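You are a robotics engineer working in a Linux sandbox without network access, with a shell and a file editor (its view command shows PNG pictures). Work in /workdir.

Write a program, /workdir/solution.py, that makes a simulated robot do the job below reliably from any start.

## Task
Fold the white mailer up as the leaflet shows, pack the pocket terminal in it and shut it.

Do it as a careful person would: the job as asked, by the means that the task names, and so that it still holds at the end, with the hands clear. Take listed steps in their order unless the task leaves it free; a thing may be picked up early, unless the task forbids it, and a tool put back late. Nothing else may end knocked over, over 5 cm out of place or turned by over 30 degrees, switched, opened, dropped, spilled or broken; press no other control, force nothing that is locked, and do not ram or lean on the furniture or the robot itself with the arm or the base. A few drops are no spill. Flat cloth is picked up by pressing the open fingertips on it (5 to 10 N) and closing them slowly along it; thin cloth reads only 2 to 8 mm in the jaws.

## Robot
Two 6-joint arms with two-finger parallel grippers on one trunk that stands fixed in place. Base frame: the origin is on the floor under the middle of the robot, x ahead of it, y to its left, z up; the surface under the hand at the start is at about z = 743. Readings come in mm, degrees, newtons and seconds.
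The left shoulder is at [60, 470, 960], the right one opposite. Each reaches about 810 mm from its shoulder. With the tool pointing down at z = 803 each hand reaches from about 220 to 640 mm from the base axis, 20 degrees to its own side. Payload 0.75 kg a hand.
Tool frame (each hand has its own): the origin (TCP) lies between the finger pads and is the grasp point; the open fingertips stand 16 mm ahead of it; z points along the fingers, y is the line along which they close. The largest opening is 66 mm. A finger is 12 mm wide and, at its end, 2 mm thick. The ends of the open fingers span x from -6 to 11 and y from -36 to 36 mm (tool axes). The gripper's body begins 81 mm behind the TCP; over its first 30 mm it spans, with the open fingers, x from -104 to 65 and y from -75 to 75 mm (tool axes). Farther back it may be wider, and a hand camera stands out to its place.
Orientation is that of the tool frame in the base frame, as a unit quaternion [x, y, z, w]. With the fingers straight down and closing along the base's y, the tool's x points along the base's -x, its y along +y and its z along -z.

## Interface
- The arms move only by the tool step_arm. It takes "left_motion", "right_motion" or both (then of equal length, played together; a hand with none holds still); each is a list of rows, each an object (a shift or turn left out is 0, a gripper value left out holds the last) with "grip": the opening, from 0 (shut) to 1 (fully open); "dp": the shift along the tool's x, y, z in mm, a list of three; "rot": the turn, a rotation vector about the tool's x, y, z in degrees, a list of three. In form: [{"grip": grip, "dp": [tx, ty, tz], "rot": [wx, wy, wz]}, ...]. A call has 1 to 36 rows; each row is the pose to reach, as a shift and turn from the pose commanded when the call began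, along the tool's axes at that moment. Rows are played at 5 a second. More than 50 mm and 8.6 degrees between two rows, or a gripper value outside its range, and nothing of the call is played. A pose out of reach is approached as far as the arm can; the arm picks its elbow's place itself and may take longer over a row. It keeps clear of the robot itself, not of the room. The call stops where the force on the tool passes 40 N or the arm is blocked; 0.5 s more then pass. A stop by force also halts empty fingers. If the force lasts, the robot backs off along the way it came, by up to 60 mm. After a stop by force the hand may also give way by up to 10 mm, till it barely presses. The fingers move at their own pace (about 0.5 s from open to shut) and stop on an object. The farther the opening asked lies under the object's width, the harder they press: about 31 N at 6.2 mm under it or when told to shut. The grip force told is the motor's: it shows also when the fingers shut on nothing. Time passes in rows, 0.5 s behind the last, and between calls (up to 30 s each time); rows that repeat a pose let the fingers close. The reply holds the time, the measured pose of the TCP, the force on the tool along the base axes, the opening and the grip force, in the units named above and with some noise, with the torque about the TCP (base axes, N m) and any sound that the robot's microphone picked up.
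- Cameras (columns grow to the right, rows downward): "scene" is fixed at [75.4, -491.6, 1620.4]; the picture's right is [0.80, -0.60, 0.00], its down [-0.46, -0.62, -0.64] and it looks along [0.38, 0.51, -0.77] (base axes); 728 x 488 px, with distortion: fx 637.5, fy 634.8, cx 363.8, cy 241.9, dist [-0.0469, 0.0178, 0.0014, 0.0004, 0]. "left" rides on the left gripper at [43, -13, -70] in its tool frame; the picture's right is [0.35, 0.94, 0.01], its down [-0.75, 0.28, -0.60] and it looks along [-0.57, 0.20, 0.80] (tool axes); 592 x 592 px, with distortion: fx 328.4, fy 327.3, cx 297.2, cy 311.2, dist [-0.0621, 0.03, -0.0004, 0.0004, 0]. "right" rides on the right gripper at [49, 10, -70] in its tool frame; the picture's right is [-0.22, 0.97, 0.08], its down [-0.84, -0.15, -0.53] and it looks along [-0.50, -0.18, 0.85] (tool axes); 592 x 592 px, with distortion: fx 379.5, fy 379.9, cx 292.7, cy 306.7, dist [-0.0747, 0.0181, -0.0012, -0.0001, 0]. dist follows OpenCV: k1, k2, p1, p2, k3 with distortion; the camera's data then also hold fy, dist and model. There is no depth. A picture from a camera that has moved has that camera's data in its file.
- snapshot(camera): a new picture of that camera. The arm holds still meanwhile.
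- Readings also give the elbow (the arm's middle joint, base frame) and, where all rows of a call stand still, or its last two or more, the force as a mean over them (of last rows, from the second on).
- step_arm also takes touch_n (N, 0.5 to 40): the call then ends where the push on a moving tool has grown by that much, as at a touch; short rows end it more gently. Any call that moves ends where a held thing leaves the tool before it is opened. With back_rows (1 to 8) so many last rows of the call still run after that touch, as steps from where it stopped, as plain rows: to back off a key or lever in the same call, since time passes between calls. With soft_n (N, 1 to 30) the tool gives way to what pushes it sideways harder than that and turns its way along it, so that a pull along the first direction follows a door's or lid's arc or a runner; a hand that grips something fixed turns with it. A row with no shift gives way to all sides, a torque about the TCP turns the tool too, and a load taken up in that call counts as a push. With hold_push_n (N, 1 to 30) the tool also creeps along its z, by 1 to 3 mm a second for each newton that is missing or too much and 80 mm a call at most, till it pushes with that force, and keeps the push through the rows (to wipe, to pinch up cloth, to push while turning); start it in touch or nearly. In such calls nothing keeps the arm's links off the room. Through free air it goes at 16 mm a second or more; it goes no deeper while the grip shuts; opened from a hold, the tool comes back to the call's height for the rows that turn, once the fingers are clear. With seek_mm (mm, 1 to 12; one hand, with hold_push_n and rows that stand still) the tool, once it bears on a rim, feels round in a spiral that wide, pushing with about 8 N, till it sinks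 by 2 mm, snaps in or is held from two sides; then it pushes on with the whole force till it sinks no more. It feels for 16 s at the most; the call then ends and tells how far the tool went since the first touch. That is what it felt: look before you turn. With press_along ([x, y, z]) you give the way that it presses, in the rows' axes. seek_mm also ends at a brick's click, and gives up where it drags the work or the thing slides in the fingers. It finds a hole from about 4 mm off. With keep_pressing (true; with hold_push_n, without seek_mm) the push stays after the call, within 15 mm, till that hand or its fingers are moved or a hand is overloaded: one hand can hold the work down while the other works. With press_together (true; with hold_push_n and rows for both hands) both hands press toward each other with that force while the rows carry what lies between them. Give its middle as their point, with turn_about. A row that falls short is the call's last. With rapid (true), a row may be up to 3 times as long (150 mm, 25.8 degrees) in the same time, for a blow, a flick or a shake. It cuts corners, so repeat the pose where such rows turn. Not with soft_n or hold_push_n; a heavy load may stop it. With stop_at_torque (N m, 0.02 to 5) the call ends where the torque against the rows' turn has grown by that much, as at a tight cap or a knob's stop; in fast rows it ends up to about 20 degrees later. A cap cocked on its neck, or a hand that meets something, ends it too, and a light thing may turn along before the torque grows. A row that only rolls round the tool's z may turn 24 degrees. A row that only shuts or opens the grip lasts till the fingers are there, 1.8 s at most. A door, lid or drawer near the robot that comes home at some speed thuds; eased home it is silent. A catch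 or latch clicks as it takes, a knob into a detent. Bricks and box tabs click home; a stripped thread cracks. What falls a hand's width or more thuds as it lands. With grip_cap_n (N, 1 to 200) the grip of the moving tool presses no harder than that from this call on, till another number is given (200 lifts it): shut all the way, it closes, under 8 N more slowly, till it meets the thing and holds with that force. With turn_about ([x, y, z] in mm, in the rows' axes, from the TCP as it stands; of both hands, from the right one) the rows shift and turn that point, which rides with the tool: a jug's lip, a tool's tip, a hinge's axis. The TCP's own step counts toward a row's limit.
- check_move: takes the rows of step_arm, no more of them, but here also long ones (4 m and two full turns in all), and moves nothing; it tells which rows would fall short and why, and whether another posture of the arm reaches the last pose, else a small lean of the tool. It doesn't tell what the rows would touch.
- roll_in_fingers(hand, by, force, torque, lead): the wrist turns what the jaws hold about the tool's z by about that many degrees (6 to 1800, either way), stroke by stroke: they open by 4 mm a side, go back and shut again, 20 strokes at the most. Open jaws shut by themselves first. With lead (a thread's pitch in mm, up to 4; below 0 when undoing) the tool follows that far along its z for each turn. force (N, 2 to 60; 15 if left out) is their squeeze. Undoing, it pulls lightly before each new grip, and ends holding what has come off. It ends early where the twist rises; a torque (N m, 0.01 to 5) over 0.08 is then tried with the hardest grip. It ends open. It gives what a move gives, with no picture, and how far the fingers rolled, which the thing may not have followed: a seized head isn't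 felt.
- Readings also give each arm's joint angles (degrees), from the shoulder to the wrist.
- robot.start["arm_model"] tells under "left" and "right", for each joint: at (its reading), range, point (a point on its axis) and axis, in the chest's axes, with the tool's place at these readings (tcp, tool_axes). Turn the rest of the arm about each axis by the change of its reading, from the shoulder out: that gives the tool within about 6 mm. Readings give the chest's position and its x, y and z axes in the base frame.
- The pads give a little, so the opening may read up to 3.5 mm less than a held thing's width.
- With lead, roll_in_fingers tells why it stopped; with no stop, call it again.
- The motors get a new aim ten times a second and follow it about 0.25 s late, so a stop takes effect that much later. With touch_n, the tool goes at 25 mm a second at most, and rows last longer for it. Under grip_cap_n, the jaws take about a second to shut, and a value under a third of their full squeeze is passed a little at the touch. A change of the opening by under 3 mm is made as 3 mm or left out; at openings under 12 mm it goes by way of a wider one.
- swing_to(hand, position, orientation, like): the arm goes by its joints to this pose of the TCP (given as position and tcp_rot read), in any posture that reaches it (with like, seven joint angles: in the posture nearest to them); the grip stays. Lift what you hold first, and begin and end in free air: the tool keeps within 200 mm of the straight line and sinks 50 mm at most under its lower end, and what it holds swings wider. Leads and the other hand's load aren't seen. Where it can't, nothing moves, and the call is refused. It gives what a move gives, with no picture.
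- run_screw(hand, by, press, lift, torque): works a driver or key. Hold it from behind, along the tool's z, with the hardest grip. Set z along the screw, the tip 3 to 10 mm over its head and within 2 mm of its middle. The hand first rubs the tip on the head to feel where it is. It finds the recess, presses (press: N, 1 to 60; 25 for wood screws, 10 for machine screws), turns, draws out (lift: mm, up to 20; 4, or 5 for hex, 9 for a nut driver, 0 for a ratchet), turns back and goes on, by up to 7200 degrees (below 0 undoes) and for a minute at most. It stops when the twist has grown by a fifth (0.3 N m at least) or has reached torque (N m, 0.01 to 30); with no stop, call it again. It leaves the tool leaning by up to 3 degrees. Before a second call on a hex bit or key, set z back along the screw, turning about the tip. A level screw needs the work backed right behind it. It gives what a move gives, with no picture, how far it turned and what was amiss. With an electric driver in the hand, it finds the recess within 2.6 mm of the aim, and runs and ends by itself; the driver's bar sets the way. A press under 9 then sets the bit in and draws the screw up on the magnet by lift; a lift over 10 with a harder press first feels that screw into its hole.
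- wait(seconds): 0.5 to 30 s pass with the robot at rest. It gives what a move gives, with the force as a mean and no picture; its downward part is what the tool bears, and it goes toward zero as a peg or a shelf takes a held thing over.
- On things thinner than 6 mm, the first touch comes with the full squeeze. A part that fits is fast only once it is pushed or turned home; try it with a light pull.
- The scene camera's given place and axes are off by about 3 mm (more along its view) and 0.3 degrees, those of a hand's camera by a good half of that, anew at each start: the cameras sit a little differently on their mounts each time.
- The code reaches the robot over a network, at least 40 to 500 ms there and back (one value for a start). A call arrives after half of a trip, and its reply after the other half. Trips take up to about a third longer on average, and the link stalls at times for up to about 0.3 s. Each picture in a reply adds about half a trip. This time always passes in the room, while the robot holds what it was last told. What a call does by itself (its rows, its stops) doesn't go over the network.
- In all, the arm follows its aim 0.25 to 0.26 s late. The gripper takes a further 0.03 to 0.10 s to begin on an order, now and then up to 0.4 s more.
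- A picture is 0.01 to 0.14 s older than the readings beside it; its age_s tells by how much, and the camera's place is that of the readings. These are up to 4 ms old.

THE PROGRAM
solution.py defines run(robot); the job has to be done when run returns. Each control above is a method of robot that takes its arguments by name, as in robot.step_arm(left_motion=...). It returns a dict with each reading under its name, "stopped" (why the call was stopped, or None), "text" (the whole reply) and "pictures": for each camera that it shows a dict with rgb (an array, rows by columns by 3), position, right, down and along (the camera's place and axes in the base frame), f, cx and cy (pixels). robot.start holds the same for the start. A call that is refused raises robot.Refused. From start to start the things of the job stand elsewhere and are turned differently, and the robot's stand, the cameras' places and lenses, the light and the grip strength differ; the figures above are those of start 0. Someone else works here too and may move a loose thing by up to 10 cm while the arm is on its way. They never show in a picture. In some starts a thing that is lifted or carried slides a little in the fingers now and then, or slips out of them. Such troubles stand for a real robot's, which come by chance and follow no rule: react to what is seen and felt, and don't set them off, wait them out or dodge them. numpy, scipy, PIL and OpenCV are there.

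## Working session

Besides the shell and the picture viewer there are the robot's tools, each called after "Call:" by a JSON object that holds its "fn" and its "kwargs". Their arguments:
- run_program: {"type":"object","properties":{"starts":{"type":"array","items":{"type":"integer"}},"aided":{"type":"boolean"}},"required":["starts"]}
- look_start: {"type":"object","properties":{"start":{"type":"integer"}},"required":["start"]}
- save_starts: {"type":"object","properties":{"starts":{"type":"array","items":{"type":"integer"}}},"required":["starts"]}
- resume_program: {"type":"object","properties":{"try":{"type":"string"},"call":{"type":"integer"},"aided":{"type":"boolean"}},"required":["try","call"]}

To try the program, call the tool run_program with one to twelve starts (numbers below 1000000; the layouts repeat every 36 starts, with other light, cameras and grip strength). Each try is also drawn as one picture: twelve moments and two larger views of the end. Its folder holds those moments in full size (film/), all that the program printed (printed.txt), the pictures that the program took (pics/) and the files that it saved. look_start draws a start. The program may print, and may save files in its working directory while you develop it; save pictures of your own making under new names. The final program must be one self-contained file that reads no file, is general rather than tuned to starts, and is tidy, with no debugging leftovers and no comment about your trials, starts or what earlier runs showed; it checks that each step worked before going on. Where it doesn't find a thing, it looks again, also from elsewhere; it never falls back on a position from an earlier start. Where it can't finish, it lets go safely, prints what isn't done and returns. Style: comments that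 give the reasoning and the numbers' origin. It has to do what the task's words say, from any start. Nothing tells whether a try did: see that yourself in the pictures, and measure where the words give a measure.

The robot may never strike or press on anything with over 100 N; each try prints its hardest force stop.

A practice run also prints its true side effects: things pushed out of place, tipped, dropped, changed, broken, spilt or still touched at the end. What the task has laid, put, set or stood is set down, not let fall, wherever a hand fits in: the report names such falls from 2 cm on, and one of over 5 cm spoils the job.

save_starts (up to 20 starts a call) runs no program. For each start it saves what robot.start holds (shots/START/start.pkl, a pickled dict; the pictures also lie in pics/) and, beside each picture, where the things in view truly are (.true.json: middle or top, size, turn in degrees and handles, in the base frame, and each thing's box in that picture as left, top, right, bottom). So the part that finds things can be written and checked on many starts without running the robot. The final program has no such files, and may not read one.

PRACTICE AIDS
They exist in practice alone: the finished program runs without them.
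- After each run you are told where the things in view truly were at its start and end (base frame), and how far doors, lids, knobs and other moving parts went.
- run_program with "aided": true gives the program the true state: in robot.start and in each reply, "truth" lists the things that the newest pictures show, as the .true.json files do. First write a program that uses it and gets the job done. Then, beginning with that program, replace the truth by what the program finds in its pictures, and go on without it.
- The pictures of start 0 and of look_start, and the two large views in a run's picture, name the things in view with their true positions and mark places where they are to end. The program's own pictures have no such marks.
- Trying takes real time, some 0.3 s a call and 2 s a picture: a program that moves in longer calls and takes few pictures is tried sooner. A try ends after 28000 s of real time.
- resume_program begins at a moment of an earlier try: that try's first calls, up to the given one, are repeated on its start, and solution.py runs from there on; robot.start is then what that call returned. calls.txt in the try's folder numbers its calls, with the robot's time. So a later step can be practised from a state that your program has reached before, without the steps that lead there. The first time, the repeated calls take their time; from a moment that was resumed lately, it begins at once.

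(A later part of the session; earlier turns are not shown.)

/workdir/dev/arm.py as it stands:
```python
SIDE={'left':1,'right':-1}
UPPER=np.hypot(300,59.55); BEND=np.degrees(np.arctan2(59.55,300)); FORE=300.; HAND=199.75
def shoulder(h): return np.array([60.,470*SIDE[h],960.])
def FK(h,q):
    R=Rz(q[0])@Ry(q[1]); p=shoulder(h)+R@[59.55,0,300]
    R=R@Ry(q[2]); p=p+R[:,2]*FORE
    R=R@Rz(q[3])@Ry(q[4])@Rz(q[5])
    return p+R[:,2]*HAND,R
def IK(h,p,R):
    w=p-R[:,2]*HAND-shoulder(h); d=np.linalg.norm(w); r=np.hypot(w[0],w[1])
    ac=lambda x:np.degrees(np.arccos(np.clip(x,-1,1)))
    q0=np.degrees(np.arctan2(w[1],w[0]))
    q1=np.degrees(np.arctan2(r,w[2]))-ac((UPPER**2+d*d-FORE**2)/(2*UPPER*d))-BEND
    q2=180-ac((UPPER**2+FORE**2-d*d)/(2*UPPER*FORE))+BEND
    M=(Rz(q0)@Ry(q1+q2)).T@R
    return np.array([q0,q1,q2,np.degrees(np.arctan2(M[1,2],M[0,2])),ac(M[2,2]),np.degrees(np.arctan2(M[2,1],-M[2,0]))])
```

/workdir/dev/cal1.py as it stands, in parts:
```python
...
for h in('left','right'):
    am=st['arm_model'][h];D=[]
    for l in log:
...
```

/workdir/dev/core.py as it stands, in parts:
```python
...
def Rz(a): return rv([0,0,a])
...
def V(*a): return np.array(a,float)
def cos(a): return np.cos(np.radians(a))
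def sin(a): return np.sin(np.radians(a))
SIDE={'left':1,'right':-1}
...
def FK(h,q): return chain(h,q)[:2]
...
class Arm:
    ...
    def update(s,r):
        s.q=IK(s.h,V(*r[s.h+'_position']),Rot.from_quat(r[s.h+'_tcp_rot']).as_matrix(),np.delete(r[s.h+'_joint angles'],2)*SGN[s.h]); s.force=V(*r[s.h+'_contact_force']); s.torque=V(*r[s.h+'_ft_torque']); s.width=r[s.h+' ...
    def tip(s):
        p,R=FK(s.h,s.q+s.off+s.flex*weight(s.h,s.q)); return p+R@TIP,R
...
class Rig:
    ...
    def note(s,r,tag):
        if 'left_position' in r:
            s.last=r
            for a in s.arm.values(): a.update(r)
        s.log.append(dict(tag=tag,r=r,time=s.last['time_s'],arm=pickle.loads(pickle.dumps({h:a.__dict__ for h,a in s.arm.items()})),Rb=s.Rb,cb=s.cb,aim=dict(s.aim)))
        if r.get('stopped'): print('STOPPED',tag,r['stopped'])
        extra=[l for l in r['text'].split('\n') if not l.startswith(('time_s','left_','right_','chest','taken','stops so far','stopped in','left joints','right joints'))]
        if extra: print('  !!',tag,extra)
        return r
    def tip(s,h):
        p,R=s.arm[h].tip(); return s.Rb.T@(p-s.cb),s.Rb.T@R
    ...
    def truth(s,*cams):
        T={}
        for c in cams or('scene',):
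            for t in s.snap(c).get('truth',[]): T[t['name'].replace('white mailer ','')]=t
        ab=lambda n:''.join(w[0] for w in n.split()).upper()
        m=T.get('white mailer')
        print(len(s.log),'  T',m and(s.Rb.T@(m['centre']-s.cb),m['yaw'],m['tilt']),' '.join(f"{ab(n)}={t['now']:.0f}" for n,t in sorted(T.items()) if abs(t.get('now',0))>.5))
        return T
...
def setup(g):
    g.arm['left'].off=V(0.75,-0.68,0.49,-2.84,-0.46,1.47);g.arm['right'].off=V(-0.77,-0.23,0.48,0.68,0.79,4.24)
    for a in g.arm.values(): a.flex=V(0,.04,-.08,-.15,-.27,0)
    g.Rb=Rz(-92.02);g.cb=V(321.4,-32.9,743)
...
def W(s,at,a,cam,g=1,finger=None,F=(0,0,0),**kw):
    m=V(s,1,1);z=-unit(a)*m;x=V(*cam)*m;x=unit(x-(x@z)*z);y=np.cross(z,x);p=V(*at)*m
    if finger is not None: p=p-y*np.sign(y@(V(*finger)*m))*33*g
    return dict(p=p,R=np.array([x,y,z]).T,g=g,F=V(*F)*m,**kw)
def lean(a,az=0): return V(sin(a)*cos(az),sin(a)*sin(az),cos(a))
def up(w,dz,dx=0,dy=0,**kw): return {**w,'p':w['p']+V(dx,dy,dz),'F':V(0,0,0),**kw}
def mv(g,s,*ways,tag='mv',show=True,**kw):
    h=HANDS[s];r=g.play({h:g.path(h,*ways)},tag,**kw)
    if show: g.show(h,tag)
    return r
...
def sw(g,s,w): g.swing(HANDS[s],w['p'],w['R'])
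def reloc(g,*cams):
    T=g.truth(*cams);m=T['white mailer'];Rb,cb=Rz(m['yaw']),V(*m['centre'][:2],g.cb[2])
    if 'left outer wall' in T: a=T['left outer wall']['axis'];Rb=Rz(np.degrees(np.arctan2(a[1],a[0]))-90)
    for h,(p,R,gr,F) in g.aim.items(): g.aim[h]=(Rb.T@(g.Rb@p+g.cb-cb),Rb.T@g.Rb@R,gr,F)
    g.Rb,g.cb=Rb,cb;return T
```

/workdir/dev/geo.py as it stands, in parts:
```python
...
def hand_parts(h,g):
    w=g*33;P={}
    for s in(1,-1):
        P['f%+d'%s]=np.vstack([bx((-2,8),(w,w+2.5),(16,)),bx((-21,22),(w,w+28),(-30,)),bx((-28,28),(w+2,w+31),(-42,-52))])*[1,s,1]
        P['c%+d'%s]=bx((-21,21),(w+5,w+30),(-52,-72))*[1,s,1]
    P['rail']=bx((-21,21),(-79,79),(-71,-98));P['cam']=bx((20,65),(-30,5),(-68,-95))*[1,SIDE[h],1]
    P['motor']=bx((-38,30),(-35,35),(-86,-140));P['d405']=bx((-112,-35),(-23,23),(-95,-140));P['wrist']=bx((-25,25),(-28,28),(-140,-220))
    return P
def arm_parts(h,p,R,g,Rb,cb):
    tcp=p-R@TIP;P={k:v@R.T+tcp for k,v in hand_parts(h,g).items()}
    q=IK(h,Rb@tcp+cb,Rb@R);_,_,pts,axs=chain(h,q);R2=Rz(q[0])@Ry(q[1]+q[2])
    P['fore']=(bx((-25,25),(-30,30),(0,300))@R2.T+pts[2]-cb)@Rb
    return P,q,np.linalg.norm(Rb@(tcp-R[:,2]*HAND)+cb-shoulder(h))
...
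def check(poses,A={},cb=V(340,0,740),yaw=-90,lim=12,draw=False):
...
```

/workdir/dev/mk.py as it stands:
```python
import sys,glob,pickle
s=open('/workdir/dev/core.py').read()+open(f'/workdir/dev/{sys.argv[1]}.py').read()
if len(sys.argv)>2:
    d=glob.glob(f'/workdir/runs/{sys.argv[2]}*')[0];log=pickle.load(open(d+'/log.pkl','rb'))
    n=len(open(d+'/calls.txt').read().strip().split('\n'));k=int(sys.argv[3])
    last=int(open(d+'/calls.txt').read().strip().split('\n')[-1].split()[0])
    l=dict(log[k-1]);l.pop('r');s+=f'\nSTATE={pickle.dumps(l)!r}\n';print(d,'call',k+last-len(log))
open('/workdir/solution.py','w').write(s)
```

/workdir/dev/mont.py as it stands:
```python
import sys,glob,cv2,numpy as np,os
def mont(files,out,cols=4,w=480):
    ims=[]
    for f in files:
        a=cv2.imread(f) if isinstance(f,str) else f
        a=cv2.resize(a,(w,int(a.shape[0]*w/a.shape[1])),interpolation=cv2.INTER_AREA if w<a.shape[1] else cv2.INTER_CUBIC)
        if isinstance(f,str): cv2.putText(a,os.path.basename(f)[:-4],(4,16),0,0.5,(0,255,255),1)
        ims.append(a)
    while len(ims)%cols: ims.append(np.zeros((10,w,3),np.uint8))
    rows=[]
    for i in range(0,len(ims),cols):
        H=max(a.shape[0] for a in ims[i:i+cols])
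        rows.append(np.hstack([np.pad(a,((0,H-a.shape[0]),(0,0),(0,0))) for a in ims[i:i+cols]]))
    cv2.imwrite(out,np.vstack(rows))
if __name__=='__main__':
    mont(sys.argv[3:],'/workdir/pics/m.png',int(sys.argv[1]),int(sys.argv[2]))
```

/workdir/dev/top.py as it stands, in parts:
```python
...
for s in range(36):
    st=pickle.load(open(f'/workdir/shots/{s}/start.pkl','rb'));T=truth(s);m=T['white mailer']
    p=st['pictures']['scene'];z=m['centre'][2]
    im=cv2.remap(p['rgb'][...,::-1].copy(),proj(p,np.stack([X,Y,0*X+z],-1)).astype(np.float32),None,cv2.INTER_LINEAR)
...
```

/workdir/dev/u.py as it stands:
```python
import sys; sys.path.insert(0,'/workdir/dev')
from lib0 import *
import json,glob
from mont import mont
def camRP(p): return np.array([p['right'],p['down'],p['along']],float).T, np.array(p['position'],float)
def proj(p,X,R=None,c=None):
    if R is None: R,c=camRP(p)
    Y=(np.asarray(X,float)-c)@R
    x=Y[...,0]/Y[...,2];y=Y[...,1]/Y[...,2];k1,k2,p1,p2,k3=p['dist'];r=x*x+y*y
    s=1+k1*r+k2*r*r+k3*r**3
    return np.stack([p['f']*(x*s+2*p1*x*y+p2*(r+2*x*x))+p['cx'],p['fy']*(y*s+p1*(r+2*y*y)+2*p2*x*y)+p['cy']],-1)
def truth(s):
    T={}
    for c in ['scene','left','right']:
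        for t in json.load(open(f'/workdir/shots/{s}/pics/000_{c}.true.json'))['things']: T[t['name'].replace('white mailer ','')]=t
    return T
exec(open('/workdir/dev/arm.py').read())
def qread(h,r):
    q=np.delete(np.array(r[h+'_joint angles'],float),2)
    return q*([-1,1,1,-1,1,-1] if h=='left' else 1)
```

View /workdir/pics/m.png

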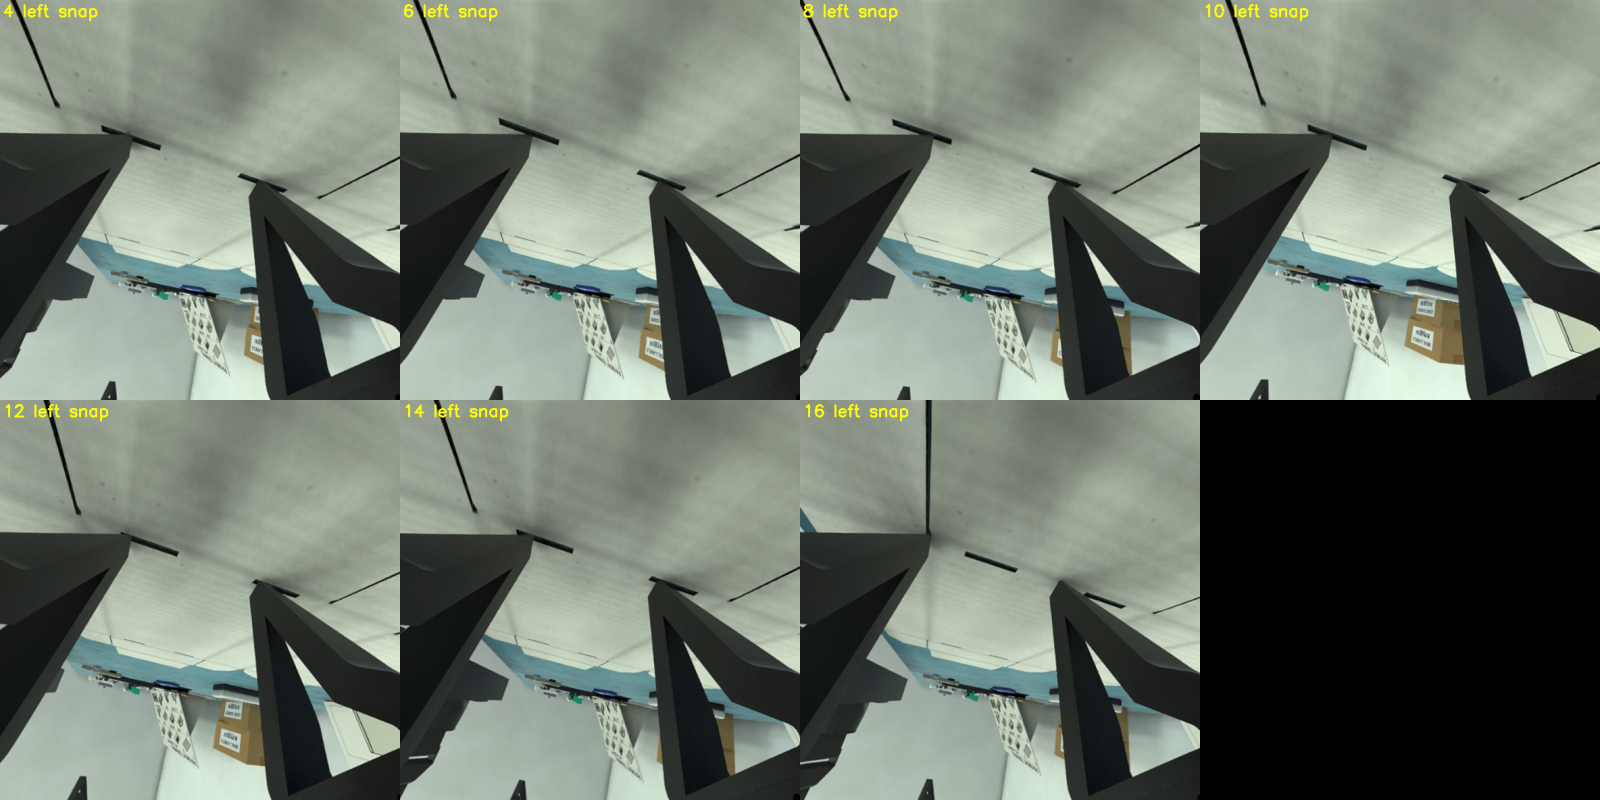

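```bash
cd /workdir/dev
sed -i "s/P\['wrist'\]=bx((-25,25),(-28,28),(-140,-220))/P['wrist']=bx((-32,32),(-36,36),(-140,-225))/; s/bx((-25,25),(-30,30),(0,300))/bx((-30,30),(-45,45),(0,300))/" geo.py && cat >> geo.py <<'EOF'
def ck(l=None,r=None,A={},**k):
    print(check({h:(w['p'],w['R'],w['g']) for h,w in(('left',l),('right',r)) if w},A,**k))
EOF
cat > t.py <<'EOF'
from geo import *
def sp(s,t,th,x=72,r=40):
    k=min(th,90);az=np.interp(th,[30,90],[0,18]);ln=np.interp(th,[100,160],[52,45])
    return W(s,(x,t*(56+r*cos(th)+sin(th)),r*sin(th)+1.8),lean(ln,t*az),(sin(k),-t*cos(k),-sin(k)),finger=(0,t,-1))
for th in(0,15,30,45,60,75,90,105,120,135,150,165):
    print(th,end=' ');ck(sp(-1,1,th),W(1,(10,-55,3),lean(42,-20),(1,0,0)) if th<125 else None,dict(BW=max(th,np.interp(th,[0,60,90],[25,68,90])),LBE=np.interp(th,[0,80],[40,10])),lim=8)
EOF
python t.py
```

```text
0 l q=[-33  46  93 -83  42  34] d=457 r q=[ 62  36 115 156  14 171] d=375 l.f+1/b.BW=0 l.f+1/b.L=6 l.f+1/b.LBE=0 l.f+1/b.LLW=0 l.c+1/b.LBE=2 r.f+1/b.FW=0 r.rail/p.p=4
15 l q=[-34  43  97 -85  41  56] d=445 r q=[ 62  36 115 156  14 171] d=375 l.f+1/b.BW=0 l.f+1/b.L=3 l.f+1/b.LBE=0 l.f+1/b.LLW=0 l.c+1/b.LBE=6 l.c+1/b.LLW=4 r.f+1/b.FW=0 r.rail/p.p=4
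30 l q=[-35  41 100 -87  40  76] d=432 r q=[ 62  36 115 156  14 171] d=375 l.f+1/b.BW=0 l.f+1/b.L=2 l.f+1/b.LBE=0 l.f+1/b.LLW=0 l.c+1/b.LLW=0 r.f+1/b.FW=0 r.rail/p.p=4
45 l q=[-34  40 101 -83  44  89] d=429 r q=[ 62  36 115 156  14 171] d=375 l.f+1/b.BW=0 l.f+1/b.L=1 l.f+1/b.LBE=0 l.f+1/b.LLW=0 l.c+1/b.LLW=0 l.rail/b.LLW=0 r.f+1/b.FW=0 r.rail/p.p=4
60 l q=[-34  39 101 -79  47  99] d=428 r q=[ 62  36 115 156  14 171] d=375 l.f+1/b.BW=2 l.f+1/b.L=3 l.f+1/b.LBE=2 l.f+1/b.LLW=0 l.c+1/b.LLW=1 l.rail/b.LLW=0 l.motor/b.LLW=0 r.f+1/b.FW=0 r.rail/p.p=4
75 l q=[-33  39 101 -76  50 108] d=427 r q=[ 62  36 115 156  14 171] d=375 l.f+1/b.BW=2 l.f+1/b.L=4 l.f+1/b.LBE=3 l.f+1/b.LLW=4 l.rail/b.LLW=0 l.motor/b.LLW=0 l.d405/b.TF=5 l.d405/b.LLW=1 r.f+1/b.FW=0 r.rail/p.p=4
90 l q=[-33  39 101 -73  53 117] d=428 r q=[ 62  36 115 156  14 171] d=375 l.f+1/b.BW=0 l.f+1/b.L=2 l.f+1/b.LBE=5 l.f+1/b.LLW=5 l.rail/b.LLW=0 l.motor/b.LLW=0 l.d405/b.LLW=4 r.f+1/b.FW=0 r.rail/p.p=4
105 l q=[-34  38 103 -74  51 118] d=420 r q=[ 62  36 115 156  14 171] d=375 l.f+1/b.BW=0 l.f+1/b.L=5 l.f+1/b.LBE=5 l.rail/b.LLW=0 l.motor/b.LLW=3 r.f+1/b.FW=0 r.rail/p.p=4
120 l q=[-35  37 105 -74  49 118] d=413 r q=[ 62  36 115 156  14 171] d=375 l.f+1/b.BW=0 l.f+1/b.L=8 l.f+1/b.LBE=6 l.f-1/b.LLW=2 l.c-1/b.LLW=0 l.rail/b.LLW=0 r.f+1/b.FW=0 r.rail/b.L=0 r.rail/b.RLW=0 r.rail/p.p=4
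135 l q=[-37  37 107 -74  47 117] d=408 l.f+1/b.BW=0 l.f+1/b.LBE=6 l.f-1/b.L=7 l.f-1/b.LLW=0 l.c-1/b.LLW=0
150 l q=[-38  37 107 -73  45 117] d=405 l.f+1/b.BW=0 l.f+1/b.LBE=6 l.f-1/b.L=0 l.f-1/b.LLW=0
165 l q=[-39  38 108 -74  44 118] d=403 l.f+1/b.B=7 l.f+1/b.BW=0 l.f+1/b.LBE=6 l.f-1/b.L=0 l.f-1/b.LLW=0
```

```bash
cd /workdir/dev && cat > f1.py <<'EOF'
def drag(g,x,y,ln,dx,dy,yaw,N,gr=.88):
    s=-1;w=W(s,(x-5*cos(ln),y,1.2+5*sin(ln)),lean(ln),(1,0,0),g=gr);d=V(dx,dy,0)
    mv(g,s,up(w,20),up(w,6),dict(w,n=2),dict(w,F=V(0,0,-N),n=2),show=False);z=g.tip('left')[0][2];print('go',x,y,ln,d,yaw,'z',round(z-5*sin(ln),1))
    F=V(0,0,-N)+d/(np.linalg.norm(d)+1)*N*.65
    mv(g,s,dict(w,F=F),dict(w,p=w['p']+d,R=Rz(yaw)@w['R'],F=F,n=10));a=g.aim['left']
    mv(g,s,dict(n=2),dict(p=a[0]+[0,0,20]),show=False);reloc(g,'left')
def main(g):
    setup(g);s=-1;sw(g,1,W(1,(250,0,200),lean(0),(0,-1,0)));sw(g,s,W(s,(90,0,100),lean(20),(1,0,0)));reloc(g,'left')
    drag(g,40,0,10,-60,0,0,12)
    drag(g,40,0,30,-40,20,0,12)
    drag(g,40,0,30,0,0,15,12)
    drag(g,91.3,0,30,0,0,-15,12)
    drag(g,91.3,0,15,0,0,15,12)
    drag(g,91.3,0,20,60,0,-20,12)
    drag(g,175,0,0,-60,0,20,12,1)
EOF
python mk.py f1
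```

```text
(no output)
```

Call:
{"fn": "run_program", "kwargs": {"starts": [0], "aided": true}}

```text
start 0: the program ran to its end; ended at 50 s after 31 calls; force stops 0; side effects: none; picture: runs/019_start0/film.png
truly, at the start (base frame, mm): white mailer middle [321.0, -31.0, 744.0], turned -92.0 degrees; pocket terminal middle [590.0, -297.0, 756.0], turned 93.0 degrees; white mailer inside top [325.0, -31.0, 745.0], turned -92.0 degrees; white mailer right inner wall middle [316.0, -209.0, 744.0], turned to 0.0 degrees (shut 90.0, open 0.0); white mailer right wall top middle [317.0, -181.0, 744.0], turned to 0.0 degrees (shut 90.0, open 0.0); white mailer left outer wall middle [325.0, 91.0, 744.0], turned to 0.0 degrees (shut 90.0, open 0.0); white mailer left back ear middle [405.0, 85.0, 744.0], turned to 0.0 degrees (shut 90.0, open 0.0); white mailer right outer wall middle [318.0, -153.0, 744.0], turned to 0.0 degrees (shut 90.0, open 0.0); white mailer left wall top middle [326.0, 120.0, 744.0], turned to 0.0 degrees (shut 90.0, open 0.0); white mailer back wall middle [404.0, -33.0, 744.0], turned to -0.0 degrees (shut 90.0, open 0.0); white mailer right back ear middle [399.0, -151.0, 744.0], turned to 0.0 degrees (shut 90.0, open 0.0); white mailer left inner wall middle [327.0, 147.0, 744.0], turned to 0.0 degrees (shut 90.0, open 0.0); white mailer left front ear middle [244.0, 89.0, 744.0], turned to -0.0 degrees (shut 90.0, open 0.0); white mailer front wall middle [240.0, -28.0, 744.0], turned to 0.0 degrees (shut 90.0, open 0.0); white mailer left lid wing middle [490.0, 71.0, 744.0], turned to 0.0 degrees (shut 90.0, open 0.0); white mailer right front ear middle [238.0, -146.0, 744.0], turned to -0.0 degrees (shut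 90.0, open 0.0)
truly, at the end (base frame, mm): white mailer middle [324.0, -30.0, 744.0], turned -99.0 degrees; pocket terminal middle [590.0, -297.0, 756.0], turned 93.0 degrees; white mailer inside top [328.0, -30.0, 745.0], turned -99.0 degrees; white mailer left inner wall middle [352.0, 146.0, 744.0], turned to -0.4 degrees (shut 90.0, open 0.0); white mailer left wall top middle [348.0, 119.0, 744.0], turned to -0.2 degrees (shut 90.0, open 0.0); white mailer left outer wall middle [343.0, 91.0, 744.0], turned to 0.3 degrees (shut 90.0, open 0.0); white mailer left back ear middle [422.0, 74.0, 744.0], turned to 0.4 degrees (shut 90.0, open 0.0); white mailer left front ear middle [263.0, 99.0, 744.0], turned to 0.1 degrees (shut 90.0, open 0.0); white mailer left lid wing middle [504.0, 49.0, 744.0], turned to 0.1 degrees (shut 90.0, open 0.0); white mailer right inner wall middle [295.0, -206.0, 744.0], turned to 0.0 degrees (shut 90.0, open 0.0); white mailer right wall top middle [300.0, -178.0, 744.0], turned to 0.0 degrees (shut 90.0, open 0.0); white mailer back wall middle [405.0, -43.0, 744.0], turned to -0.0 degrees (shut 90.0, open 0.0); white mailer front wall middle [243.0, -17.0, 744.0], turned to 0.1 degrees (shut 90.0, open 0.0); white mailer right outer wall middle [304.0, -150.0, 744.0], turned to 0.1 degrees (shut 90.0, open 0.0); white mailer right back ear middle [384.0, -159.0, 744.0], turned to 0.0 degrees (shut 90.0, open 0.0); white mailer right front ear middle [225.0, -133.0, 744.0], turned to 0.0 degrees (shut 90.0, open 0.0)
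truly, parts that move: white mailer right inner wall turns from 90 (shut) to 0 (open) degrees: 0 at the start, 0 to 0 on the way, 0 at the end; white mailer right wall top turns from 90 (shut) to 0 (open) degrees: 0 at the start, 0 to 0 on the way, 0 at the end; white mailer left outer wall turns from 90 (shut) to 0 (open) degrees: 0 at the start, 0 to 0.3 on the way, 0.3 at the end; white mailer left back ear turns from 90 (shut) to 0 (open) degrees: 0 at the start, 0 to 0.4 on the way, 0.4 at the end; white mailer right outer wall turns from 90 (shut) to 0 (open) degrees: 0 at the start, 0 to 0.2 on the way, 0.1 at the end; white mailer left wall top turns from 90 (shut) to 0 (open) degrees: 0 at the start, -0.2 to 0 on the way, -0.2 at the end; white mailer back wall turns from 90 (shut) to 0 (open) degrees: -0 at the start, -0 to -0 on the way, -0 at the end; white mailer right back ear turns from 90 (shut) to 0 (open) degrees: 0 at the start, 0 to 0 on the way, 0 at the end
3   T (array([-1.9, -0.5,  1. ]), -92.0, 0) 
go 40 0 10 [-60.   0.   0.] 0 z 2.6
5 mv l aim [-95.1   0.    2.1] at [-95.8  -3.2   3.1] F [7.2 0.9 9.2] w 58.1
7   T (array([-12. ,  -0.4,   1. ]), -92.0, 0) 
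go 40 0 30 [-40.  20.   0.] 0 z 2.5
9 mv l aim [-75.7  20.    3.7] at [-73.7  15.6   5.8] F [ 7.4 -1.1  9.2] w 57.7
11   T (array([-7.1,  2.7,  1. ]), -92.0, 0) 
go 40 0 30 [0. 0. 0.] 15 z 3.2
13 mv l aim [-35.7   0.    3.7] at [-37.7   0.3   5.5] F [-0.9  1.6  9.4] w 58.1
15   T (array([1., 0., 1.]), -92.0, 0) 
go 91.3 0 30 [0. 0. 0.] -15 z 3.1
17 mv l aim [-87.    0.    3.7] at [-89.6   1.8   5.4] F [-7.2 -5.2 19.7] w 57.4
19   T (array([ 0.1, -2. ,  1. ]), -94.0, 0) 
go 91.3 0 15 [0. 0. 0.] 15 z 2.8
21 mv l aim [-86.5   0.    2.5] at [-88.    0.1   4.2] F [1.5 1.3 9.2] w 58.1
23   T (array([0., 0., 1.]), -94.0, 0) 
go 91.3 0 20 [60.  0.  0.] -20 z 2.9
25 mv l aim [-26.6   0.    2.9] at [-32.4   8.3   4.7] F [-11.   -1.6  15.1] w 58.1
27   T (array([27.2, -2.4,  1. ]), -100.0, 0) 
go 175 0 0 [-60.   0.   0.] 20 z 2.8
29 mv l aim [-230.     0.     1.2] at [-228.8   -2.7    2.6] F [ 7.2  0.3 10.1] w 66.1
31   T (array([-10.9,   4.1,   1. ]), -99.0, 0)
```

```bash
cd /workdir/dev
cat > t.py <<'EOF'
from u import *
import core
ims=[];sz=set();P=[];E=[];C=[]
for s in list(range(36))+[36,73,110,1011,5008,77777]:
    st=pickle.load(open(f'/workdir/shots/{s}/start.pkl','rb'));T=truth(s)
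    P.append(st['left_position']+st['right_position'])
    for h in SIDE: E.append(np.linalg.norm(core.FK(h,qread(h,st))[0]-st[h+'_position']))
    t=T.get('pocket terminal')
    if not t: print('no terminal',s);continue
    sz.add(tuple(t['size']))
    u,v=np.meshgrid(np.arange(-40,40,.4),np.arange(80,-80,-.4))
    for c,p in st['pictures'].items():
        X=np.stack([u,v,0*u+13.5],-1)@Rz(t['yaw']).T+t['centre'];m=proj(p,X).astype(np.float32)
        if c!='scene' and m.min()>0 and m.max()<592 and m[...,1].max()<340 and (X[0,0]-p['position'])@p['along']>100:
            u2,v2=np.meshgrid(np.arange(-60,60,.4),np.arange(100,-100,-.4));X=np.stack([u2,v2,0*u2+13.5],-1)@Rz(t['yaw']).T+t['centre']
            ims.append(cv2.remap(p['rgb'][...,::-1].copy(),proj(p,X).astype(np.float32),None,cv2.INTER_CUBIC))
print(sz,np.min(P,0),np.max(P,0),max(E),len(ims),min(np.linalg.norm(np.subtract(p[:3],p[3:])) for p in P))
print(st['arm_model']['right'].keys(),[j['range'] for j in st['arm_model']['right'].values() if isinstance(j,dict)],st['arm_model']['right'].get('range'))
cv2.imwrite('/workdir/pics/m.png',np.hstack(ims[:6]))
S={}
for s in range(36):
    for n,t in truth(s).items():
        if 'now' not in t and 'size' in t: S[n]=t['size']
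print(S)
EOF
rm ../pics/m.png; python t.py
```

```text
{(58.0, 140.0, 27.0)} [ 307.7   37.4  964.3  270.3 -724.7  927.4] [ 462.7  429.2 1071.   448.9   38.8 1069.3] 0.7962793721840787 20 222.45822079662508
dict_keys(['at', 'range', 'point', 'axis', 'slides', 'tcp', 'tool_axes']) [] [[-175.0, 175.0], [-104.0, 70.0], [0.0, 0.0], [2.0, 178.0], [-175.0, 175.0], [-105.0, 126.0], [-175.0, 175.0]]
{'white mailer': [191.0, 112.0, 2.0], 'pocket terminal': [58.0, 140.0, 27.0], 'inside': [152.0, 86.0], 'aerial frame': [60.0, 120.0, 10.0], 'stripe reader': [14.0, 18.0, 9.0], 'round speaker': [24.0, 24.0, 9.0], 'lower shell': [91.0, 208.0, 26.0], 'tested board': [60.0, 120.0, 12.0], 'board rest': [71.0, 133.0, 13.0], 'mailer leaflet': [420.0, 193.0, 265.0]}
```

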